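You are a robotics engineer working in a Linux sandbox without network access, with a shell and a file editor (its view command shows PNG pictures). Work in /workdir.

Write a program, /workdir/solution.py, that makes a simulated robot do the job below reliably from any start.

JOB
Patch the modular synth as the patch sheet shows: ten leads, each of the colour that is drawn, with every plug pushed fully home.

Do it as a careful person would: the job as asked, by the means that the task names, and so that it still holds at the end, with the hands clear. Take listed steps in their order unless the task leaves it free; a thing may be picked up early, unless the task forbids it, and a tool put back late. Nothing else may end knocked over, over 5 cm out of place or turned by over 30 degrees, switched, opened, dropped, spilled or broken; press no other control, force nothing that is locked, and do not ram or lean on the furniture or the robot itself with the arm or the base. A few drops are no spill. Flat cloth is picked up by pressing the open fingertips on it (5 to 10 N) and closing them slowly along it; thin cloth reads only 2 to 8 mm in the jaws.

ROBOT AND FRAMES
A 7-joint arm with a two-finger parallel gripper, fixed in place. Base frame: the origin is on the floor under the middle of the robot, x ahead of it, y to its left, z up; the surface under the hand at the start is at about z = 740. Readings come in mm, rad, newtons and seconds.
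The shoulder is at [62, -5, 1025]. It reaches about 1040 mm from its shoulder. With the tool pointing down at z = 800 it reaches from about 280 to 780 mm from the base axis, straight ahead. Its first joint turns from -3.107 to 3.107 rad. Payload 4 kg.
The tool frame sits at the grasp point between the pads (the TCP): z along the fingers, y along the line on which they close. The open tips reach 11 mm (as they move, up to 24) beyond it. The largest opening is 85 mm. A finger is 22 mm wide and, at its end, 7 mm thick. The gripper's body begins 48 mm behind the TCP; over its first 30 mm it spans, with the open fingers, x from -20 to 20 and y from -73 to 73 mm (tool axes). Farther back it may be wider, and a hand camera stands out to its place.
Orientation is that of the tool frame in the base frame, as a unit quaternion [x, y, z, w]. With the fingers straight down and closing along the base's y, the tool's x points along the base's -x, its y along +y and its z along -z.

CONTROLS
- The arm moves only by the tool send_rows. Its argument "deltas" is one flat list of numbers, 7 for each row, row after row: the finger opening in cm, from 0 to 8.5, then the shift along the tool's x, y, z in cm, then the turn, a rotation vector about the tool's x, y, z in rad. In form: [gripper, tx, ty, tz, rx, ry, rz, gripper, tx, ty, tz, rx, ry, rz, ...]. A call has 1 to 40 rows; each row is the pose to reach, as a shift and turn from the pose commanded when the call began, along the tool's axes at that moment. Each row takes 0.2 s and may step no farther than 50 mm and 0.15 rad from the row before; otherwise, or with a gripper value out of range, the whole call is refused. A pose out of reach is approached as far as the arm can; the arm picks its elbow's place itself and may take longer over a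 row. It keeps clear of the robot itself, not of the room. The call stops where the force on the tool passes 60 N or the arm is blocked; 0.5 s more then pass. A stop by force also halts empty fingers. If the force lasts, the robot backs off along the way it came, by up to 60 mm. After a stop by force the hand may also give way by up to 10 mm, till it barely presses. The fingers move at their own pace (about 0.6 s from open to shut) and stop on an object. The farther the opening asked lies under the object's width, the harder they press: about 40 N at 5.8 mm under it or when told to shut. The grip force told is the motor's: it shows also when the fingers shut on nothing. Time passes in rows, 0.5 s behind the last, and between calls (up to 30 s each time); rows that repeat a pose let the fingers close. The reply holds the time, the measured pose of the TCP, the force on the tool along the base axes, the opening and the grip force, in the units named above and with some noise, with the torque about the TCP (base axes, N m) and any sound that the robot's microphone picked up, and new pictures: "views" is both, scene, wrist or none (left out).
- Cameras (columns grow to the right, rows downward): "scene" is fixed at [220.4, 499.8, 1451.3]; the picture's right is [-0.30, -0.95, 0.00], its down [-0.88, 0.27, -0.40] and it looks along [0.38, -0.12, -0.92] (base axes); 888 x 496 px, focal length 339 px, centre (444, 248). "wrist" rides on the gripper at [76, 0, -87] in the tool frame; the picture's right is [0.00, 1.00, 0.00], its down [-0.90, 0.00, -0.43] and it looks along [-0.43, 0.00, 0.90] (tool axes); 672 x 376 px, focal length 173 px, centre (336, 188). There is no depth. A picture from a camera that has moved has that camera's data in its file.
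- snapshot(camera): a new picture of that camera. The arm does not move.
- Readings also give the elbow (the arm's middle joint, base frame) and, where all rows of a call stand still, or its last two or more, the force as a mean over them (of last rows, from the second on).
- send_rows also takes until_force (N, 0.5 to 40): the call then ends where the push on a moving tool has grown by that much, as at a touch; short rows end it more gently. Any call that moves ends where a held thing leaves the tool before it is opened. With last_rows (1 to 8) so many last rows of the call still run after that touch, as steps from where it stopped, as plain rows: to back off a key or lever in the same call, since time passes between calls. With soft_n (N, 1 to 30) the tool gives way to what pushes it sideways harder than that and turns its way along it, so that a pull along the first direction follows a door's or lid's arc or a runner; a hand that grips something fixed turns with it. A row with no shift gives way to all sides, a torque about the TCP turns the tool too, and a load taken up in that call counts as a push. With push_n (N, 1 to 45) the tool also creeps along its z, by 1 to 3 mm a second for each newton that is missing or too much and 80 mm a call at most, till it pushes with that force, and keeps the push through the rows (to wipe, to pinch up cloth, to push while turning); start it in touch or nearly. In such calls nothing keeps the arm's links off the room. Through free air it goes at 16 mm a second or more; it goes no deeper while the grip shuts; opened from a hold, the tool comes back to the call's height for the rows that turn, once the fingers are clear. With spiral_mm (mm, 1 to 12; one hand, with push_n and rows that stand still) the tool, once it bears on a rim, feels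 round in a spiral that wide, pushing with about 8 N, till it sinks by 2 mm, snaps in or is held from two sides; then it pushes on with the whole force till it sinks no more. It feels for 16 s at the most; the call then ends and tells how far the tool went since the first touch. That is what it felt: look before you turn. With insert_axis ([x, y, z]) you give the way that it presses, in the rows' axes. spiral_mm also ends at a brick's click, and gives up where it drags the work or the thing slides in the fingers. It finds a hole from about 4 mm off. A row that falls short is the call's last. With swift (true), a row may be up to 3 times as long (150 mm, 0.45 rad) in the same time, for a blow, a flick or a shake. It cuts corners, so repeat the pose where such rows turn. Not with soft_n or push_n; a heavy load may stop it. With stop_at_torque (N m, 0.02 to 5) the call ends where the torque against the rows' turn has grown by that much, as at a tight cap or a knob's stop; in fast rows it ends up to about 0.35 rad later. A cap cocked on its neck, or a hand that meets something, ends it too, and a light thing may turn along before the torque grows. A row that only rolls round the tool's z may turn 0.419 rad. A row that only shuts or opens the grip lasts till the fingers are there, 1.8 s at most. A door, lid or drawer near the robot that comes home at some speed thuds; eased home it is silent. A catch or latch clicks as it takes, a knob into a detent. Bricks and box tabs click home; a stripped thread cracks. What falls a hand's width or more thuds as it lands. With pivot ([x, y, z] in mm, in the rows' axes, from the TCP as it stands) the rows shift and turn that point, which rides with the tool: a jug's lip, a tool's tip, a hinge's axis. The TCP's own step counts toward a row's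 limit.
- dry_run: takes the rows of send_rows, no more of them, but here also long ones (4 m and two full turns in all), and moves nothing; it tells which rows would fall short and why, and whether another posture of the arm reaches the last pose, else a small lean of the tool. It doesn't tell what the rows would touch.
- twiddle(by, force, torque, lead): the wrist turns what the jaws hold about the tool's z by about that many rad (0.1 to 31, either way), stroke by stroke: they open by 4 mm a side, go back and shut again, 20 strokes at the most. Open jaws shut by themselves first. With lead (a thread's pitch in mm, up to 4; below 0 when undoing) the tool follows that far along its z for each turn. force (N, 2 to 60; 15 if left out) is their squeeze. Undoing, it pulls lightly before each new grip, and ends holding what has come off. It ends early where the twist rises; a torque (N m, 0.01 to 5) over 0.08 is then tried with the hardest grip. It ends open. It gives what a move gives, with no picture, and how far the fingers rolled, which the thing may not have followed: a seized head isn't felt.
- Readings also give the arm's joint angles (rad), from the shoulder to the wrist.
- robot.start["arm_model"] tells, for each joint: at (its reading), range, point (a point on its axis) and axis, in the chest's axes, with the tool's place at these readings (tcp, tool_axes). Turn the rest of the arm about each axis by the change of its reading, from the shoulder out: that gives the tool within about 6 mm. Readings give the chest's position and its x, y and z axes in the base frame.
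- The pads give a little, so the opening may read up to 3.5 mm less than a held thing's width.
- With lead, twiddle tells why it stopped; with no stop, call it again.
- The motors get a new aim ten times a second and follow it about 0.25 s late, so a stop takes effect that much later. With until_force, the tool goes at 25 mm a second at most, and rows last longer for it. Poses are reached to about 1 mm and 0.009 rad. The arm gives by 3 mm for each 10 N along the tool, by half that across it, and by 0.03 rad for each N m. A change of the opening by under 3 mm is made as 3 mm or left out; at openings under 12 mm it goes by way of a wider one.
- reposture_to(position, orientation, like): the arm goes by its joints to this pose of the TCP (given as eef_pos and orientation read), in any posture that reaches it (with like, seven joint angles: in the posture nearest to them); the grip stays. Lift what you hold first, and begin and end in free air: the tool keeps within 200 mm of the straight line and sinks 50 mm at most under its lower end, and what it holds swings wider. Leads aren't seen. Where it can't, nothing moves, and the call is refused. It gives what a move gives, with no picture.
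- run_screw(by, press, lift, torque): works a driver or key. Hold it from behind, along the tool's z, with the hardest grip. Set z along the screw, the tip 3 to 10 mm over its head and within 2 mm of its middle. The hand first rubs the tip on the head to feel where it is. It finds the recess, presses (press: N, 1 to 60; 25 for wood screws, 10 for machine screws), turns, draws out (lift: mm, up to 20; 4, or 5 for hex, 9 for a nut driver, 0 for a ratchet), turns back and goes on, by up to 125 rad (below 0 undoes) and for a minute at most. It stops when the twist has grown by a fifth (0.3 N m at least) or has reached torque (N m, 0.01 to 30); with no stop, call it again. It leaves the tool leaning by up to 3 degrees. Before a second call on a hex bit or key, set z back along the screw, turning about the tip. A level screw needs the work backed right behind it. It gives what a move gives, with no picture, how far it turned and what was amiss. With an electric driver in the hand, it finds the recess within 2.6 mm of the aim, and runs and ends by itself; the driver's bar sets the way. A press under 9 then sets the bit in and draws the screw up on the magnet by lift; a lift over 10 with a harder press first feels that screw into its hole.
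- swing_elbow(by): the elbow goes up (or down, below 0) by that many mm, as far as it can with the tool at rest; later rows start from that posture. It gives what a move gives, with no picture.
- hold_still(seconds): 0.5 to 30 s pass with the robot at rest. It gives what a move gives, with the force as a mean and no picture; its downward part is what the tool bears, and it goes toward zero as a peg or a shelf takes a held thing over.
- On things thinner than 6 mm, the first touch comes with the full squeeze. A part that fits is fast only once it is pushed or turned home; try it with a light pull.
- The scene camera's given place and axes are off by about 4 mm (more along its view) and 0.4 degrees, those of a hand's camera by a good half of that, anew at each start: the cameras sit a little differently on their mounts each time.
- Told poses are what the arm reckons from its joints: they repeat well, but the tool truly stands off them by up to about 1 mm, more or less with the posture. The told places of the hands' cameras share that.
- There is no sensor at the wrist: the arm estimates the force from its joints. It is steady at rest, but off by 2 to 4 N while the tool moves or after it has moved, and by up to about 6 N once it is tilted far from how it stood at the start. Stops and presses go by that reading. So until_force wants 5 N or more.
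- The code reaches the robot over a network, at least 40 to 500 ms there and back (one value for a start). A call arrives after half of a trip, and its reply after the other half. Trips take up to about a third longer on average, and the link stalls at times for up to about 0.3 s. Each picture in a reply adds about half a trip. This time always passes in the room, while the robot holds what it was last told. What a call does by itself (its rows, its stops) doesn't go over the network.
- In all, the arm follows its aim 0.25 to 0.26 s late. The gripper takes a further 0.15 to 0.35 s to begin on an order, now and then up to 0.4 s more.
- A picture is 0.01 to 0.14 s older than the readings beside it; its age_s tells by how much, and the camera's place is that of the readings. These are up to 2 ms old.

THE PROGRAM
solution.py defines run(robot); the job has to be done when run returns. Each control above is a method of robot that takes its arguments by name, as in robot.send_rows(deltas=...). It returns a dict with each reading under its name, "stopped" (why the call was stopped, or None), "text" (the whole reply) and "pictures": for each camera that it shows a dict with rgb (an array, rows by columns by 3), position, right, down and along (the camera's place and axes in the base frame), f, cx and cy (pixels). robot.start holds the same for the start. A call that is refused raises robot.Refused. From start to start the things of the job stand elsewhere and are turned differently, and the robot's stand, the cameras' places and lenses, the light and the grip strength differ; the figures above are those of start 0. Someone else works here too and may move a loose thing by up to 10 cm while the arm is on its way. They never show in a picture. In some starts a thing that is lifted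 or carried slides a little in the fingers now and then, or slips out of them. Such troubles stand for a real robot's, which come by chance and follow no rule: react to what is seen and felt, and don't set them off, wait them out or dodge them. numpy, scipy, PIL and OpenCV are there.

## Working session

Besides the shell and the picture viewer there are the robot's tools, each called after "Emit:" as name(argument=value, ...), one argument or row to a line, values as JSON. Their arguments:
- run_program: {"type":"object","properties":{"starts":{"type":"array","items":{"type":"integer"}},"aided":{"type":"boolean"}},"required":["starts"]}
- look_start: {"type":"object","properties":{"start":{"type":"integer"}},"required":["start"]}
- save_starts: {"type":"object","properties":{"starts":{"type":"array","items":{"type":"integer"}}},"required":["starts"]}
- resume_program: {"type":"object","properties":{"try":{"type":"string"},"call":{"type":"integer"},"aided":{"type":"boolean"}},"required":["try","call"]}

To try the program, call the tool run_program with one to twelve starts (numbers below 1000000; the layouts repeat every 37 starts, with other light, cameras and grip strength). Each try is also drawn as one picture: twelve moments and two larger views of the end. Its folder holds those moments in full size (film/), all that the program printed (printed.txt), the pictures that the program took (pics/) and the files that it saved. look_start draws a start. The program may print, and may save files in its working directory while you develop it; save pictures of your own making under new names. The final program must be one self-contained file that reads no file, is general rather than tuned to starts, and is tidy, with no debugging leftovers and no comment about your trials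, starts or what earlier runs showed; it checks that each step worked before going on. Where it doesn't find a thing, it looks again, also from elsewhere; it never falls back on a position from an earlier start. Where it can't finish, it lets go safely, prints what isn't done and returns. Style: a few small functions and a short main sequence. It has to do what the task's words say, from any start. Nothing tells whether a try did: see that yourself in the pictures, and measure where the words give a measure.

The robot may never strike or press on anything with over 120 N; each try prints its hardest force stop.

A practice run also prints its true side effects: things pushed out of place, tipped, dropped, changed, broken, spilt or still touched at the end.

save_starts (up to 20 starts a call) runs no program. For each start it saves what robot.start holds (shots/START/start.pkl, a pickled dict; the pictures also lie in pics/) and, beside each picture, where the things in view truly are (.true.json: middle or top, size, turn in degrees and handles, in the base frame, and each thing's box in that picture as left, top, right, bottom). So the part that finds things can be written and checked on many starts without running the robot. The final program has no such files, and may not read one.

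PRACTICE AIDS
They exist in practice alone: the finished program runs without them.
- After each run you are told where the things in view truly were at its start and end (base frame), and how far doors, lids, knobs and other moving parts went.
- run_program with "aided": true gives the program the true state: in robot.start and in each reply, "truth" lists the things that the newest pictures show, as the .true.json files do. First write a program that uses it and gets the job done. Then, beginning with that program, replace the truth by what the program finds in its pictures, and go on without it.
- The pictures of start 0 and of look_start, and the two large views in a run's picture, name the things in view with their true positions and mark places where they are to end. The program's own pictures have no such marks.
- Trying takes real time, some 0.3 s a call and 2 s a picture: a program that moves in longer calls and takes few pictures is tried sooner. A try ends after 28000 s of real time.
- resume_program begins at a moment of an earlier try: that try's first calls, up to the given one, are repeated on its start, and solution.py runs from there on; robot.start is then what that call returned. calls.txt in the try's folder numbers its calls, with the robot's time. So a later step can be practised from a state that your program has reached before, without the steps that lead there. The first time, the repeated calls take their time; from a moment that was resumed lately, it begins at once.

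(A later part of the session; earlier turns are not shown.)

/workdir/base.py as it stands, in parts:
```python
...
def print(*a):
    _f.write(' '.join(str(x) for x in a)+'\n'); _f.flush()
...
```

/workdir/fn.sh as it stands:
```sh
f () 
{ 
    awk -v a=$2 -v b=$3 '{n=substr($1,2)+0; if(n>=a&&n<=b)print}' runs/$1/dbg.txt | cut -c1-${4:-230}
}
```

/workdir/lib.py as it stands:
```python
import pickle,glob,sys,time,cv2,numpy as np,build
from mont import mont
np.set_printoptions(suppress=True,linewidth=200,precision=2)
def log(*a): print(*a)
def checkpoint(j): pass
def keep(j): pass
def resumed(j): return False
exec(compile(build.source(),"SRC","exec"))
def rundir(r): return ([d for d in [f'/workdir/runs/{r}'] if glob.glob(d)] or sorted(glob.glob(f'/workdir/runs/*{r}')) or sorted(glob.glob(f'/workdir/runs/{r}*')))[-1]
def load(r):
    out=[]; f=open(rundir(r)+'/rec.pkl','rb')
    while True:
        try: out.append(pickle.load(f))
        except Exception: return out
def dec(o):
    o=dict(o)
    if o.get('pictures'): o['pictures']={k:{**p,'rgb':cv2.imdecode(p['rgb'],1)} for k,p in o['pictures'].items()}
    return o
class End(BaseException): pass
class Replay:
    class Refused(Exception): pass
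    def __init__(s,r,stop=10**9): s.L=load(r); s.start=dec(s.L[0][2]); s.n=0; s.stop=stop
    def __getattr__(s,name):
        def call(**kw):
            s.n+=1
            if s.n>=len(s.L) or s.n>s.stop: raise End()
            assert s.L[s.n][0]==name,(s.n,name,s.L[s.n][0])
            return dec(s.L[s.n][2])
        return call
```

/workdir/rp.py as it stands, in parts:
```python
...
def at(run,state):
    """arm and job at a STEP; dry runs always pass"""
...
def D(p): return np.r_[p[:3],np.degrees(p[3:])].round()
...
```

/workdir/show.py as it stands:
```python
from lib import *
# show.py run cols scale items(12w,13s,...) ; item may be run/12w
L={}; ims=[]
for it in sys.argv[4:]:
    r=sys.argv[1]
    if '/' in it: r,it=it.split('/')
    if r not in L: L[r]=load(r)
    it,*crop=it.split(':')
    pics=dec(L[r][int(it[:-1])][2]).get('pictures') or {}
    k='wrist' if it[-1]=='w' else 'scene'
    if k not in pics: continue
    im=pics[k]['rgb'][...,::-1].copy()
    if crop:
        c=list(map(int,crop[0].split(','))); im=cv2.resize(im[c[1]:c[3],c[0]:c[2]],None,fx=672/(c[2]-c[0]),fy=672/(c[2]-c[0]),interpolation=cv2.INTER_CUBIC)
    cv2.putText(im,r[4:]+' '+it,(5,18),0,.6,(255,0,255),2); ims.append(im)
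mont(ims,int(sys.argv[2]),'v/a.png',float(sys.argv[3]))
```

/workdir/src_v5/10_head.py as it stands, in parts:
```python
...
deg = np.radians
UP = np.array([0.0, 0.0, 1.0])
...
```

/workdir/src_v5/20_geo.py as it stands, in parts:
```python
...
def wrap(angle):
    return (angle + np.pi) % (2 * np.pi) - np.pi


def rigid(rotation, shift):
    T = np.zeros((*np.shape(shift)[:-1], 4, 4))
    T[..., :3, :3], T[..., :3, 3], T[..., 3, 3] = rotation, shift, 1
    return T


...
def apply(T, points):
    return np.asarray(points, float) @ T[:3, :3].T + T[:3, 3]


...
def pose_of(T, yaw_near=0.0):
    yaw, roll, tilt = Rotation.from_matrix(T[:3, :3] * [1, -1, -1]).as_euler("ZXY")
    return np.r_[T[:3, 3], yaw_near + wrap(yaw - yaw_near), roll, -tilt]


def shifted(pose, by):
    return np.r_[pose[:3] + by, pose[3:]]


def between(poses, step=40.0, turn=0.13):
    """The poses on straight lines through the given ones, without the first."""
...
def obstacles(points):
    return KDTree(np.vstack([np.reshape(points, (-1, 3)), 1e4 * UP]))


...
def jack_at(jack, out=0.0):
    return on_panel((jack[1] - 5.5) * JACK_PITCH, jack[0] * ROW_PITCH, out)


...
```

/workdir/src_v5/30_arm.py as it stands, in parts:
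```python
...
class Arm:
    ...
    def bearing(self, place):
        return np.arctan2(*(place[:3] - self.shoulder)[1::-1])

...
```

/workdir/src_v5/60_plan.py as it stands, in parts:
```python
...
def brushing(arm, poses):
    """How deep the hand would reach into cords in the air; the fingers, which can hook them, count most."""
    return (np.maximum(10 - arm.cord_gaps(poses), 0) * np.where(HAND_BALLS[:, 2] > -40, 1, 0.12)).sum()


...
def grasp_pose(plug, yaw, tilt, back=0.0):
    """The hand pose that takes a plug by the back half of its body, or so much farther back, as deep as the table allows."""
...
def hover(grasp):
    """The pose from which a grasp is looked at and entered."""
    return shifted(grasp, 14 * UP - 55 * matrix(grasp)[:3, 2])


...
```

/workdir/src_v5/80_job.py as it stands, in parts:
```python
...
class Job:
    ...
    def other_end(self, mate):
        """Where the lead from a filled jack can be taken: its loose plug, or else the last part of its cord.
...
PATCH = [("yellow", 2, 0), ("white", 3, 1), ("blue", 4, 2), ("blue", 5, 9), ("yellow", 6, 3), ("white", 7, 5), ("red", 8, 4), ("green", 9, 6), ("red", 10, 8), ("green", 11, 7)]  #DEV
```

```bash
cd /workdir && . ./fn.sh; f 021_start10 1114 1300 130 | cut -d']' -f2- | grep -v "swing\|fit\| end\|loose"; echo; f 021_start17 1084 1240 130 | cut -d']' -f2- | grep -v "swing\|fit\| end\|loose"; grep -h "held\|regrasp" runs/021_start10/dbg.txt | tail -10
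```

```text
 STEP green (1, 7) [ 1.64  0.72  0.26  1.13 -0.09  1.21 -0.64]
 close [-204.34 -239.28    6.92   -2.1     0.07    0.58] 3 [-204.39 -239.95    6.5    -2.13   -0.02    0.81] [-2
 grasp [10. 36.] 15 1 SLIDE
 lowered False [-0.38  0.16 -0.29] [-1.05 -1.49 -2.4 ]
 TROUBLE the fingers closed to 0.0 mm, not on one plug
 STEP green (1, 7) [ 1.3   0.76 -0.45  1.12  0.43  1.25 -0.97]
 close [-176.71 -210.25    7.22   -2.28    0.05    0.6 ] 3 [-176.65 -210.64    6.92   -2.29    0.      0.81] [-1
 grasp [ 0. 36.] 23 0 SLIDE
 lowered False [-0.36  0.02  0.1 ] [-2.1  -2.14 -1.9 ]
 held [-18.35  -0.4    0.02] 0.65 11.2
 regrasp [-16.96  -0.4   13.72] 11.2
 lowered False [ 0.06 -0.32  0.3 ] [-1.19 -1.92 -1.6 ]
 STEP green (1, 7) [ 1.25  0.77 -0.55  1.12  0.5   1.27 -1.01]
 close [-161.75 -272.59    7.33   -1.89    0.01    0.56] 3 [-161.67 -273.49    5.86   -1.88   -0.      0.81] [-1
 grasp [ 0. 36.] 13 1 SLIDE
 lowered False [ 0.01  0.3  -0.5 ] [-1.33 -1.92 -2.9 ]
 regrasp [-1.22 -0.   24.4 ] 3.6
 lowered False [ 0.06  0.63 -0.01] [-0.62 -1.63 -1.6 ]
 STEP green (1, 7) [ 1.28  0.76 -0.49  1.12  0.46  1.26 -0.99]
 close [-123.69 -272.26    6.61   -1.79    0.15    0.6 ] 3 [-123.23 -272.63    5.9    -1.79   -0.03    0.82] [-1
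 grasp [ 0. 36.] 12 0 SLIDE
 lowered False [ 0.07 -0.46 -0.48] [-0.56 -0.99 -1.3 ]
 regrasp [-3.12  0.   25.15] 3.6
 lowered False [-0.04 -0.63  0.  ] [-0.9  -2.91 -0.1 ]
 STEP green (1, 7) [ 1.26  0.76 -0.52  1.12  0.48  1.26 -0.99]
 close [-112.56 -227.26    6.6    -1.9     0.01    0.58] 2 [-111.82 -226.6     6.06   -1.89   -0.09    0.79] [-1
 grasp [ 0. 36.] 26 0 SLIDE
 lowered False [-0.7  -0.53 -0.26] [-0.76 -2.62 -2.7 ]
 held [-3.41  0.57 -0.  ] 0.88 10.8
 regrasp [-4.54  0.57 22.1 ] 10.8
 lowered False [-0.19  0.16  0.36] [-1.39 -2.7  -0.3 ]
 STEP green (1, 7) [ 1.28  0.76 -0.48  1.12  0.45  1.25 -0.98]
 close [-128.67 -261.55    6.19   -2.2     0.02    0.6 ] 3 [-128.29 -261.7     5.93   -2.21   -0.03    0.81] [-1
 grasp [ 0. 36.] 1 1 
 lowered False [-0.3   0.15 -0.39] [-1.75 -1.64 -2.9 ]
 held [0.56 0.17 0.  ] 0.94 10.8
 poke [ 0.  -0.4] [-0.54 -0.45  6.02] 3.8 False 10.8
 HEARD snap
 push [-0.28  0.09 16.39] 15.9 snap 10.8

 STEP green (1, 7) [ 1.64  0.66  0.19  1.23 -0.02  1.16 -0.76]
 close [-195.67 -244.31    6.21   -2.08    0.04    0.53] 3 [-196.17 -245.17    6.44   -2.1     0.      0.78] [-1
 grasp [ 0. 36.] 15 0 SLIDE
 lowered False [ 0.11 -0.07 -0.  ] [-1.58 -2.62  2.5 ]
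 TROUBLE the fingers closed to 0.0 mm, not on one plug
 STEP green (1, 7) [ 1.32  0.71 -0.44  1.21  0.42  1.21 -1.04]
 close [-171.13 -214.01    6.91   -2.26    0.11    0.56] 3 [-171.88 -214.55    6.75   -2.29    0.05    0.79] [-1
 grasp [ 0. 36.] 14 0 SLIDE
 lowered False [ 0.05  0.05 -0.05] [-1.64 -2.98  3.8 ]
 TROUBLE the fingers closed to 0.0 mm, not on one plug
 STEP green (1, 7) [ 1.26  0.73 -0.56  1.2   0.5   1.24 -1.1 ]
 close [-143.37 -188.61    8.29   -2.27    0.25    0.53] 3 [-143.6  -189.13    8.36   -2.29    0.2     0.78] [-1
 grasp [ 0. 36.] 13 0 SLIDE
 lowered False [-0.42  0.41  0.02] [ 0.65 -1.95  1.2 ]
 held [-5.84  0.97 -0.01] 0.75 10.8
 regrasp [-4.53  0.97 18.5 ] 10.8
 lowered True [0.23 0.14 1.71] [-0.16 -2.7   1.2 ]
 STEP green (1, 7) [ 1.29  0.72 -0.5   1.2   0.46  1.23 -1.07]
 close [-147.51 -250.08    6.55   -2.02    0.09    0.53] 3 [-147.52 -250.43    6.09   -2.01   -0.02    0.78] [-1
 grasp [ 0. 36.] 7 0 
 lowered False [-0.12  0.43  0.11] [-0.53 -2.36  2.8 ]
 held [-11.66   1.35  -0.03] 0.86 11.2
 regrasp [-11.01   1.35  18.18] 11.2
 lowered False [-0.35  0.24 -0.  ] [ 0.17 -2.19  3.3 ]
 STEP green (1, 7) [ 1.27  0.72 -0.54  1.21  0.49  1.23 -1.09]
 close [-113.09 -203.97    6.01    4.17    0.04    0.54] 3 [-112.66 -203.73    6.19   -2.12   -0.05    0.78] [-1
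 grasp [ 0. 36.] 19 0 SLIDE
 lowered False [-0.6   0.9   0.39] [-0.94 -2.66  2.7 ]
 held [-1.54  0.77 -0.01] 0.88 10.8
 poke [ 0.  -0.4] [0.77 0.48 5.91] 6.2 False 10.8
 HEARD snap
 push [ 0.67 -0.14 16.03] 18.8 snap 10.8
[1015 2180s 3167r] held [ 0.7   0.29 -0.01] 0.89 10.8
[1053 2288s 3354r] held [ 0.13  0.05 -0.  ] 0.96 10.8
[1091 2372s 3493r] held [ 0.01  0.12 -0.01] 0.87 10.8
[1160 2571s 3806r] held [-18.35  -0.4    0.02] 0.65 11.2
[1160 2571s 3806r] regrasp [-16.96  -0.4   13.72] 11.2
[1193 2668s 3941r] regrasp [-1.22 -0.   24.4 ] 3.6
[1225 2740s 4048r] regrasp [-3.12  0.   25.15] 3.6
[1256 2810s 4152r] held [-3.41  0.57 -0.  ] 0.88 10.8
[1256 2810s 4152r] regrasp [-4.54  0.57 22.1 ] 10.8
[1288 2888s 4248r] held [0.56 0.17 0.  ] 0.94 10.8
```

```bash
cd /workdir && cat rp.py t37.py | head -90; python3 show.py 021_start10 3 0.9 1153w 1154w 1155w 1156w 1160w 1187w 1188w 1189w 1190w 1191w 1192w 1193w
```

```text
from cordlib import *
import re,lib
class Fake:
    class Refused(Exception): pass
    def __init__(s,st): s.start=st
    def dry_run(s,deltas): return {}
def at(run,state):
    """arm and job at a STEP; dry runs always pass"""
    L=load(run); st=pickle.load(open(f'runs/{run}/state_{state}.pkl','rb')); arm=Arm(Fake({**st[0],**L[0][2]}))
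    arm.__dict__.update(st[1]); k=max(i for i in range(state+1) if L[i][0]!='dry_run'); arm.read(L[k][2])
    arm.wary=False; job=Job(arm,PATCH); job.__dict__.update(st[2]); job.filled=set(job.filled)
    cs=[i for i in range(state+1) if L[i][2].get('pictures')][-6:]
    job.views=[v for v in views_of(run,cs,f'runs/{run}/state_{state}.pkl') if v.place[2,3]>270]
    m=re.search(rf'\[{state} .*STEP (\w+) \((\d), (\d+)\)',open(f'runs/{run}/dbg.txt').read())
    return arm,job,m[1],(int(m[2]),int(m[3]))
def replay(run,state):
    """the same, on a robot that repeats the recorded replies"""
    arm,job,c,j=at(run,state); L=load(run)
    class R(Fake):
        n=state
        def __getattr__(s,name):
            def call(**kw):
                R.n+=1
                while L[R.n][0]=='dry_run': R.n+=1
                assert L[R.n][0]==name,(R.n,name,L[R.n][0]); return dec(L[R.n][2])
            return call
    arm.robot=R(None); return arm,job,c,j
def why(arm,poses):
    balls, radii = carried(poses, HAND_BALLS[:, :3]), HAND_BALLS[:, 3]
    g=room_gap(arm,balls)-radii; p=arm.plugs.query(balls, distance_upper_bound=70)[0]-radii-PLUG_RADIUS
    return f'room {g.min():.1f} {HAND_BALLS[g.min(0).argmin()]} plugs {p.min():.1f} {HAND_BALLS[p.min(0).argmin()]} cramp {cramp(arm,poses):.1f} brush {brushing(arm,poses):.0f}'
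def pretend(arm,plug,path):
    """moves the model arm along the path and lets it hold the plug"""
    q=arm.q[None]
    for p in between([arm.pose,*path,path[-3]]): q=arm.joints.towards(q,arm.work@matrix(p[None]))[0]
    to=np.linalg.inv(matrix(path[-1])); ax=unit((to[:3,:3]@heading(*plug[3:5]))*(1,0,1)); arm.held=(apply(to,plug[:3])*(1,0,1),ax)
    arm.q=q[0]; arm.aim=arm.told=arm.work@matrix(path[-3]); arm.yaw=path[-3][3]
def D(p): return np.r_[p[:3],np.degrees(p[3:])].round()
def think(run,state,urge):
    arm,job,col,jack=at(run,state); mate=job.mates[jack]; t=time.time()
    c=job.other_end(mate) if mate in job.filled else job.loose(col)
    try:
        (plug,op),path=plan_grasp(arm,c,job.views,urge,np.r_[jack_at(mate,30),250] if mate in job.filled else None)
        print(run,state,col,jack,'urge',urge,'plug',plug,op,'grasp',D(path[-1]),'from',D(path[-3])[:3],why(arm,path[-3:]),round(time.time()-t))
        pretend(arm,plug,path); tether=np.r_[jack_at(mate,30),250 if plug[5] else 180] if mate in job.filled else None; t=time.time()
        if arm.held[1][0]>0 and arm.held[1][2]>0.55 and plug[5] and arm.held[0][2]<30:
            grip,path=plan_carry(arm,arm.held,jack,tether); print('   carry',*[D(p) for p in path],why(arm,between([arm.pose,*path])),round(time.time()-t))
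        else: print('   lay',D(plan_laying(arm,job.views,tether)[-1]),round(time.time()-t))
    except Trouble as e: print(run,state,'TROUBLE',e)
from rp import *
def tr(run,state,a,b):
    L=load(run); W=pickle.load(open(f'runs/{run}/state_{state}.pkl','rb'))[1]['work']
    for i in range(a,b+1):
        n,kw,o=L[i]
        if n=='dry_run': continue
        T=np.linalg.inv(W)@rigid(Rotation.from_quat(o['orientation']).as_matrix(),o['eef_pos'])
        print(i,n[:5],len(kw.get('deltas',[]))//7,kw.get('until_force') or '',D(pose_of(T)),'F',(W[:3,:3].T@o['ft_force']).round(0),'M',(W[:3,:3].T@o['torque']).round(1),'w',o['grip_width'],'P' if o.get('pictures') else '',o.get('heard') or '',(o['stopped'] or '')[:60])
if __name__=='__main__': tr(sys.argv[1],*map(int,sys.argv[2:5]))
```

View /workdir/v/a.png

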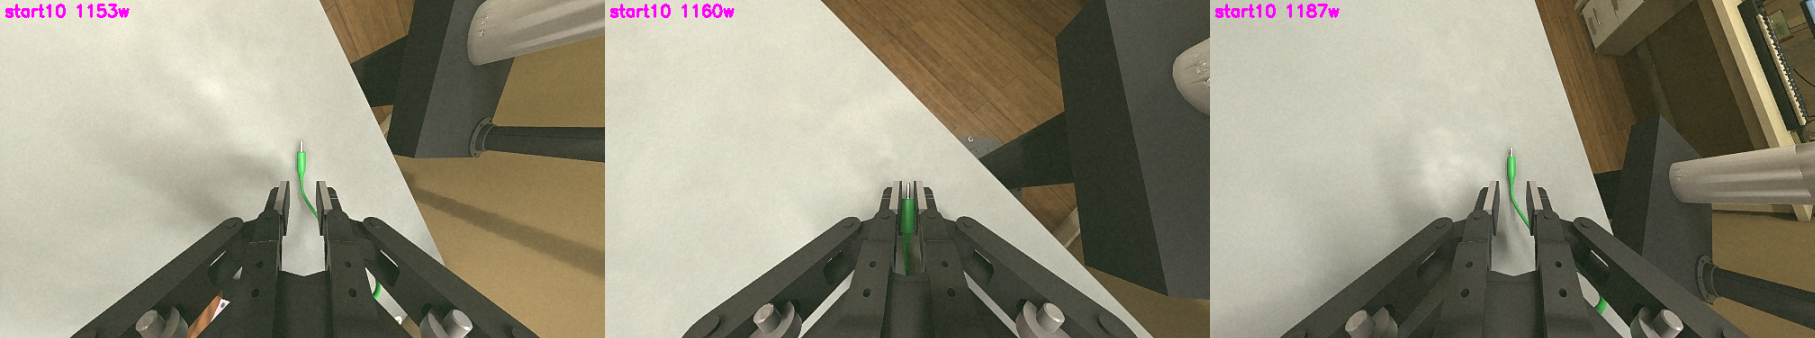

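```bash
cd /workdir && cat > t57.py <<'E'
import glob,re,numpy as np,collections
from rp import *
num=r'-?\d+\.?\d*(?:e-?\d+)?'
out=[]
for d in sorted(glob.glob('runs/021_*'))+sorted(glob.glob('runs/020_*')):
    steps=[];cur=None
    for l in open(d+'/dbg.txt'):
        t=l.split('] ',1)[-1]
        if t.startswith('STEP'): cur=dict(n=int(l.split()[0][1:]),name=t[5:22],ev=[]); steps.append(cur)
        elif cur: cur['ev'].append(t.strip())
    for s in steps:
        g=[e for e in s['ev'] if e.startswith('grasp')]
        if not g or '(1,' not in s['name']: continue
        v=[float(x) for x in re.findall(num,g[0])]
        if v[1]<34 or abs(v[0])>35 or any(e.startswith('stretch') for e in s['ev']) or len(v)<4: continue
        ok=any(e.startswith('poke') for e in s['ev'])
        c=[e for e in s['ev'] if e.startswith('close')][0]
        p=np.array([float(x) for x in re.findall(num,c)][:6])
        arm,job,col,jack=at(d[5:],s['n']); mate=job.mates[jack]
        if mate not in job.filled: continue
        job.other_end(mate) if 0 else None
        own=job.cords[mate]; arm.cords=obstacles([q for c in job.cords.values() for q in (c[:-22] if c is own else c)])
        gr=grasp_pose(p,arm.bearing(p)+wrap(p[3]+deg(v[0])-arm.bearing(p)),deg(v[1])-p[4]); raised=shifted(gr,14*UP)
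        above=brushing(arm,between([hover(gr),hover(gr),raised,gr],20.))
        held=[e for e in s['ev'] if e.startswith('held')]
        away=p[:3]-jack_at(mate,30)
        out.append((d[5:],s['n'],s['name'],'SLIDE' in g[0],round(above),v[2],ok,held[0][5:26] if held else '',round(np.linalg.norm(away)),round(np.degrees(wrap(p[3]-np.arctan2(away[1],away[0]))))))
for o in sorted(out,key=lambda o:(o[3],o[4])):
    if o[4]>=6 or not o[6]: print(*o)
print(len(out))
E
python3 t57.py
```

```text
021_start14 1150 red (1, 8) [ 0.67 False 0 36.0 False  67 -41
021_start19 271 yellow (1, 0) [-0 False 0 0.0 False [4.92 2.12 0.03] 0.27 113 29
021_start5 910 white (1, 5) [ 0. False 0 0.0 False [-4.45  0.9   0.01] 0 203 23
020_start12 368 white (1, 1) [-0. False 0 1.0 False  185 38
020_start6 727 white (1, 1) [ 0. False 0 0.0 False [ 1.97 -1.77  0.  ] 0 170 -98
020_start6 1724 red (1, 8) [ 1.09 False 0 0.0 False [ 1.18  0.2  -0.02] 0 249 32
020_start6 654 white (1, 1) [ 0. False 1 4.0 False [ 0.11  0.02 -0.01] 0 126 41
020_start6 767 white (1, 1) [ 0. False 1 0.0 False [ 1.16 -0.67  0.  ] 0 234 -70
021_start18 900 green (1, 6) [ 0. False 2 6.0 False [-7.94 -0.22 -0.  ] 0 130 21
020_start8 915 white (1, 5) [-0. False 2 7.0 False [ 2.19  0.3  -0.02] 0 146 34
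020_start6 1272 white (1, 5) [ 0. False 3 7.0 False [-0.55  0.18  0.03] 0 142 35
021_start15 294 yellow (1, 0) [-0 False 4 8.0 False [-11.25  -2.57   0.01 104 -48
021_start17 1179 green (1, 7) [ 1. False 5 7.0 False [-11.66   1.35  -0.03 166 30
021_start13 227 yellow (1, 0) [ 0 False 6 2.0 True [ 0.43  0.6  -0.01] 0 119 70
021_start17 1008 red (1, 8) [ 1.26 False 6 9.0 True [1.15 1.24 0.01] 0.91 165 39
021_start5 1047 red (1, 4) [-0.15 False 6 0.0 True [1.88 0.68 0.01] 0.93 151 55
020_start6 447 yellow (1, 0) [ 0 False 6 5.0 True [ 0.61 -0.08  0.07] 0 105 61
021_start13 922 blue (1, 9) [ 0.1 False 7 3.0 True [0.38 0.23 0.  ] 0.88 223 27
020_start4 330 yellow (1, 0) [ 0 False 7 5.0 False  98 75
020_start7 937 blue (1, 9) [-0.1 False 7 5.0 True [0.49 0.09 0.04] 0.83 214 25
021_start13 1143 green (1, 7) [ 1. False 8 9.0 True [0.96 0.61 0.02] 0.88 163 38
021_start14 1239 red (1, 8) [ 0.72 False 8 1.0 True [ 0.92 -0.08 -0.05] 0 222 -31
021_start20 1012 red (1, 8) [ 1.2  False 8 10.0 True [ 0.74 -0.03  0.02] 0 156 38
021_start9 654 yellow (1, 3) [ 0 False 8 3.0 True [ 0.47  0.47 -0.01] 0 185 23
021_start16 361 yellow (1, 0) [ 0 False 10 9.0 True [4.19 0.9  0.02] 0.5  130 -38
020_start4 1143 blue (1, 9) [-0.1 False 10 4.0 True [ 0.51 -0.42  0.04] 0 222 21
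020_start6 1849 green (1, 7) [ 1. False 10 1.0 False  198 56
021_start16 301 yellow (1, 0) [ 0 False 11 10.0 False  122 -37
021_start16 332 yellow (1, 0) [ 0 False 11 10.0 False  124 -42
021_start9 1024 blue (1, 9) [ 0.1 False 12 3.0 True [4.13 0.51 0.05] 0.73 230 -17
020_start4 1464 green (1, 7) [ 0. False 13 10.0 True [ 1.09 -0.58  0.05] 0 116 10
021_start5 1467 green (1, 7) [ 0. False 18 16.0 True [-0.35  0.85  0.02] 0 210 39
021_start13 335 white (1, 1) [ 0. False 19 0.0 True [ 0.72  0.83 -0.  ] 0 135 64
020_start6 1878 green (1, 7) [ 1. False 21 11.0 False  174 50
021_start19 971 blue (1, 9) [-0.8 False 22 16.0 True [ 1.57 -0.57 -0.04] 0 211 6
021_start14 1178 red (1, 8) [ 0.46 False 25 22.0 False  91 -59
021_start16 470 white (1, 1) [-0. False 31 0.0 True [ 0.21 -0.25  0.02] 0 134 63
020_start6 1120 yellow (1, 3) [ 0 False 299 25.0 False  71 131
021_start10 1211 green (1, 7) [ 1. True 8 12.0 False  162 31
021_start14 1346 green (1, 7) [ 0. True 9 10.0 True [-2.9  -0.53  0.01] 0 184 31
021_start18 1052 red (1, 8) [ 0.63 True 14 11.0 True [-0.74 -0.64 -0.01] 0 167 45
021_start15 265 yellow (1, 0) [-0 True 15 18.0 False  122 -31
021_start17 1116 green (1, 7) [ 1. True 16 14.0 False  171 32
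021_start17 1145 green (1, 7) [ 1. True 18 13.0 False [-5.84  0.97 -0.01] 0 140 39
021_start10 1180 green (1, 7) [ 1. True 21 13.0 False  189 34
021_start17 1084 green (1, 7) [ 1. True 21 15.0 False  203 36
021_start13 1003 red (1, 8) [ 1.38 True 23 14.0 False [-12.75  -0.17   0.02 156 43
021_start10 1114 green (1, 7) [ 1. True 24 15.0 False  208 38
021_start16 1099 red (1, 8) [ 1.54 True 25 25.0 True [1.58 0.81 0.02] 0.36 152 -26
021_start5 1224 blue (1, 9) [ 0.9 True 26 18.0 False  191 6
020_start8 804 yellow (1, 3) [-0 True 26 14.0 True [ 2.7  -0.82  0.  ] 0 194 9
021_start20 1175 green (1, 7) [ 1. True 27 14.0 False  116 27
021_start16 1174 green (1, 7) [ 1. True 29 17.0 False  189 35
021_start5 1309 blue (1, 9) [ 0.4 True 29 26.0 True [2.22 1.25 0.05] 0.84 183 11
020_start8 738 yellow (1, 3) [-0 True 29 7.0 False  216 73
021_start20 1084 green (1, 7) [ 1. True 33 12.0 False  209 38
020_start6 1618 blue (1, 9) [ 0.1 True 36 12.0 True [ 0.08  0.04 -0.01] 0 189 31
021_start13 1036 red (1, 8) [ 1.31 True 37 14.0 False [-8.14  0.04  0.01] 0 118 40
020_start12 739 white (1, 5) [-0. True 37 15.0 False [ 0.92 -1.03  0.01] 0 160 29
020_start4 1330 green (1, 7) [ 1. True 37 18.0 False  196 39
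021_start16 271 yellow (1, 0) [-0 True 39 17.0 False  123 -42
021_start17 1213 green (1, 7) [ 1. True 39 19.0 True [-1.54  0.77 -0.01] 0 120 36
020_start12 988 blue (1, 9) [-0.9 True 40 9.0 True [ 0.63  0.2  -0.  ] 0 204 -36
021_start20 939 blue (1, 9) [-0.0 True 46 21.0 True [2.21 0.24 0.04] 0.82 197 6
020_start2 642 white (1, 5) [ 0. True 47 19.0 False [ 1.4  -0.68 -0.  ] 0 95 63
021_start19 1119 green (1, 7) [ 0. True 48 22.0 True [1.7  0.23 0.03] 0.71 158 43
021_start10 961 blue (1, 9) [ 1.5 True 49 20.0 True [1.05 0.19 0.  ] 0.9  192 20
021_start10 1146 green (1, 7) [ 1. True 59 23.0 False [-18.35  -0.4    0.02 175 33
021_start15 332 yellow (1, 0) [-0 True 67 24.0 True [ 1.91 -0.18 -0.05] 0 101 -62
020_start4 1250 red (1, 8) [ 0.85 True 68 22.0 True [-1.16 -0.51  0.04] 0 113 32
020_start6 283 yellow (1, 0) [ 0 True 71 26.0 False  92 49
021_start14 1035 blue (1, 9) [-0.4 True 76 20.0 True [-0.83 -0.57  0.02] 0 171 2
021_start16 1208 green (1, 7) [ 1. True 78 28.0 False [-22.33  -2.23   0.1  128 40
021_start10 1244 green (1, 7) [ 1. True 79 26.0 False [-3.41  0.57 -0.  ] 0 129 37
020_start4 1365 green (1, 7) [ 0. True 85 17.0 False  161 40
021_start20 1203 green (1, 7) [ 1. True 89 39.0 True [ 0.23 -0.34 -0.  ] 0 116 31
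021_start20 1119 green (1, 7) [ 1. True 92 17.0 False  165 40
020_start4 1400 green (1, 7) [ 0. True 97 17.0 False [-18.72  -1.06   0.01 122 39
021_start5 678 yellow (1, 3) [-0 True 128 63.0 False  106 133
020_start6 258 yellow (1, 0) [ 0 True 161 22.0 False  93 63
021_start20 1149 green (1, 7) [ 1. True 162 32.0 False  116 39
021_start5 1156 blue (1, 9) [-0.6 True 197 42.0 False [-1.1   0.93  0.03] 0 121 15
242
```

```bash
cd /workdir && cat > t58.py <<'E'
import glob,re,numpy as np,collections
from rp import *
num=r'-?\d+\.?\d*(?:e-?\d+)?'
for d in sorted(glob.glob('runs/021_*')):
    steps=[];cur=None; L=None
    for l in open(d+'/dbg.txt'):
        t=l.split('] ',1)[-1]
        if t.startswith('STEP'): cur=dict(n=int(l.split()[0][1:]),name=t[5:19],ev=[]); steps.append(cur)
        elif cur and l.startswith('['): cur['ev'].append((int(l.split()[0][1:]),t.strip()))
    for s,nx in zip(steps,steps[1:]):
        if '(1,' not in s['name'] or not any(e.startswith('regrasp') for _,e in s['ev']): continue
        low=[n for n,e in s['ev'] if e.startswith('lowered')]
        c=[e for _,e in nx['ev'] if e.startswith('close')]
        if len(low)<2 or not c: continue
        p=np.array([float(x) for x in re.findall(num,c[0])][:6])
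        L=L or load(d[5:]); W=pickle.load(open(f"{d}/state_{s['n']}.pkl",'rb'))[1]['work']
        o=[L[i][2] for i in range(low[-1]+1) if L[i][0]!='dry_run'][-1]
        T=np.linalg.inv(W)@rigid(Rotation.from_quat(o['orientation']).as_matrix(),o['eef_pos'])
        tipp=apply(T,(0,0,18)); col=int(re.findall(r'\d+',s['name'])[1]); mate=[l for _,l,u in PATCH if u==col][0]; J=jack_at((0,mate),30)
        rg=[e for _,e in s['ev'] if e.startswith('regrasp')][0]
        print(d[9:],s['n'],s['name'],'laid',tipp[:2].round(),D(pose_of(T))[3:],round(np.linalg.norm(tipp-J)),'found',p[:2].round(),round(np.degrees(p[3])),round(np.linalg.norm(p[:3]-J)),rg[8:])
E
python3 t58.py
```

```text
start10 929 blue (1, 9) [  laid [-170. -163.] [105.  -0.   0.] 241 found [-157. -104.] -119 192 [-0.09  0.   19.11] 10.8
start10 1146 green (1, 7) [ laid [-198. -348.] [-120.   -0.   36.] 262 found [-162. -273.] -108 189 [-16.96  -0.4   13.72] 11.2
start10 1180 green (1, 7) [ laid [-149. -362.] [-120.   -0.   36.] 242 found [-124. -272.] -103 162 [-1.22 -0.   24.4 ] 3.6
start10 1211 green (1, 7) [ laid [-150. -364.] [-105.    0.   36.] 245 found [-113. -227.] -109 129 [-3.12  0.   25.15] 3.6
start10 1244 green (1, 7) [ laid [-170. -355.] [-120.    0.   36.] 249 found [-129. -262.] -126 159 [-4.54  0.57 22.1 ] 10.8
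start13 667 white (1, 5) [ laid [-168. -109.] [90. -1. 14.] 172 found [-197. -201.] -164 244 [-0.11  0.   11.88] 2.5
start13 1003 red (1, 8) [ 1 laid [-155. -342.] [-120.    0.   42.] 253 found [ -84. -211.] -89 118 [-12.16  -0.17  17.22] 10.8
start13 1036 red (1, 8) [ 1 laid [ -92. -366.] [-105.   -0.   42.] 248 found [ -77. -287.] -80 174 [-9.03  0.04 19.52] 10.8
start14 1206 red (1, 8) [ 0 laid [-173.  -77.] [105.   0.  24.] 174 found [-182.    3.] 108 222 [ 1.25  0.   14.04] 1.9
start16 990 blue (1, 9) [  laid [-168.  -51.] [-90.   0. -29.] 173 found [-214.   40.] 128 205 [-0.57  0.   12.03] 2.4
start16 1174 green (1, 7) [ laid [-169. -351.] [-120.   -0.   36.] 245 found [-113. -223.] -107 128 [-2.04  0.   24.15] 3.6
start16 1208 green (1, 7) [ laid [-182. -369.] [-120.   -0.   36.] 267 found [-125. -262.] -120 157 [-19.79  -2.23  11.65] 11.2
start17 1145 green (1, 7) [ laid [-191. -323.] [-120.    0.   36.] 239 found [-148. -250.] -116 166 [-4.53  0.97 18.5 ] 10.8
start17 1179 green (1, 7) [ laid [-174. -358.] [-120.   -0.   36.] 253 found [-113. -204.] 239 120 [-11.01   1.35  18.18] 11.2
start18 900 green (1, 6) [ laid [-153. -312.] [-120.    0.   36.] 252 found [-121. -271.] -112 204 [-7.59 -0.22 19.28] 10.8
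start19 271 yellow (1, 0)  laid [-148.  -81.] [-120.    0.   51.] 233 found [-139.  -57.] -92 210 [-0.6   0.   22.86] 11.2
start19 1219 green (1, 7) [ laid [-144. -106.] [105.   0.  48.] 149 found [-150.  -92.] 114 162 [10.11 -0.51 30.32] 10.9
start20 1119 green (1, 7) [ laid [-169. -337.] [-120.   -0.   36.] 234 found [-111. -197.] -121 116 [-2.25 -0.   25.64] 3.6
start5 712 yellow (1, 3)  laid [ -90. -241.] [-105.   -0.    0.] 242 found [ -55. -176.] -85 177 [ 0.2  -0.   19.01] 10.7
start5 879 white (1, 5) [ laid [-111. -181.] [ 60.   0. -27.] 174 found [-125. -208.] -99 203 [-0.18 -0.   11.97] 2.7
start5 910 white (1, 5) [ laid [-110. -269.] [-105.    0.   36.] 248 found [ -62. -126.] -66 109 [-3.47  0.9  19.25] 10.7
start5 1190 blue (1, 9) [- laid [ -89. -192.] [105.   0.  42.] 226 found [ -75. -156.] -101 191 [-2.01 -0.   24.77] 10.7
start5 1248 blue (1, 9) [  laid [-110. -201.] [-90.   0.  12.] 242 found [ -68. -125.] -92 162 [ 0.97  0.   21.01] 10.7
start5 1278 blue (1, 9) [  laid [-130. -190.] [-90.  -0. -12.] 241 found [-101. -136.] -107 183 [-0.22 -0.   19.37] 10.7
```

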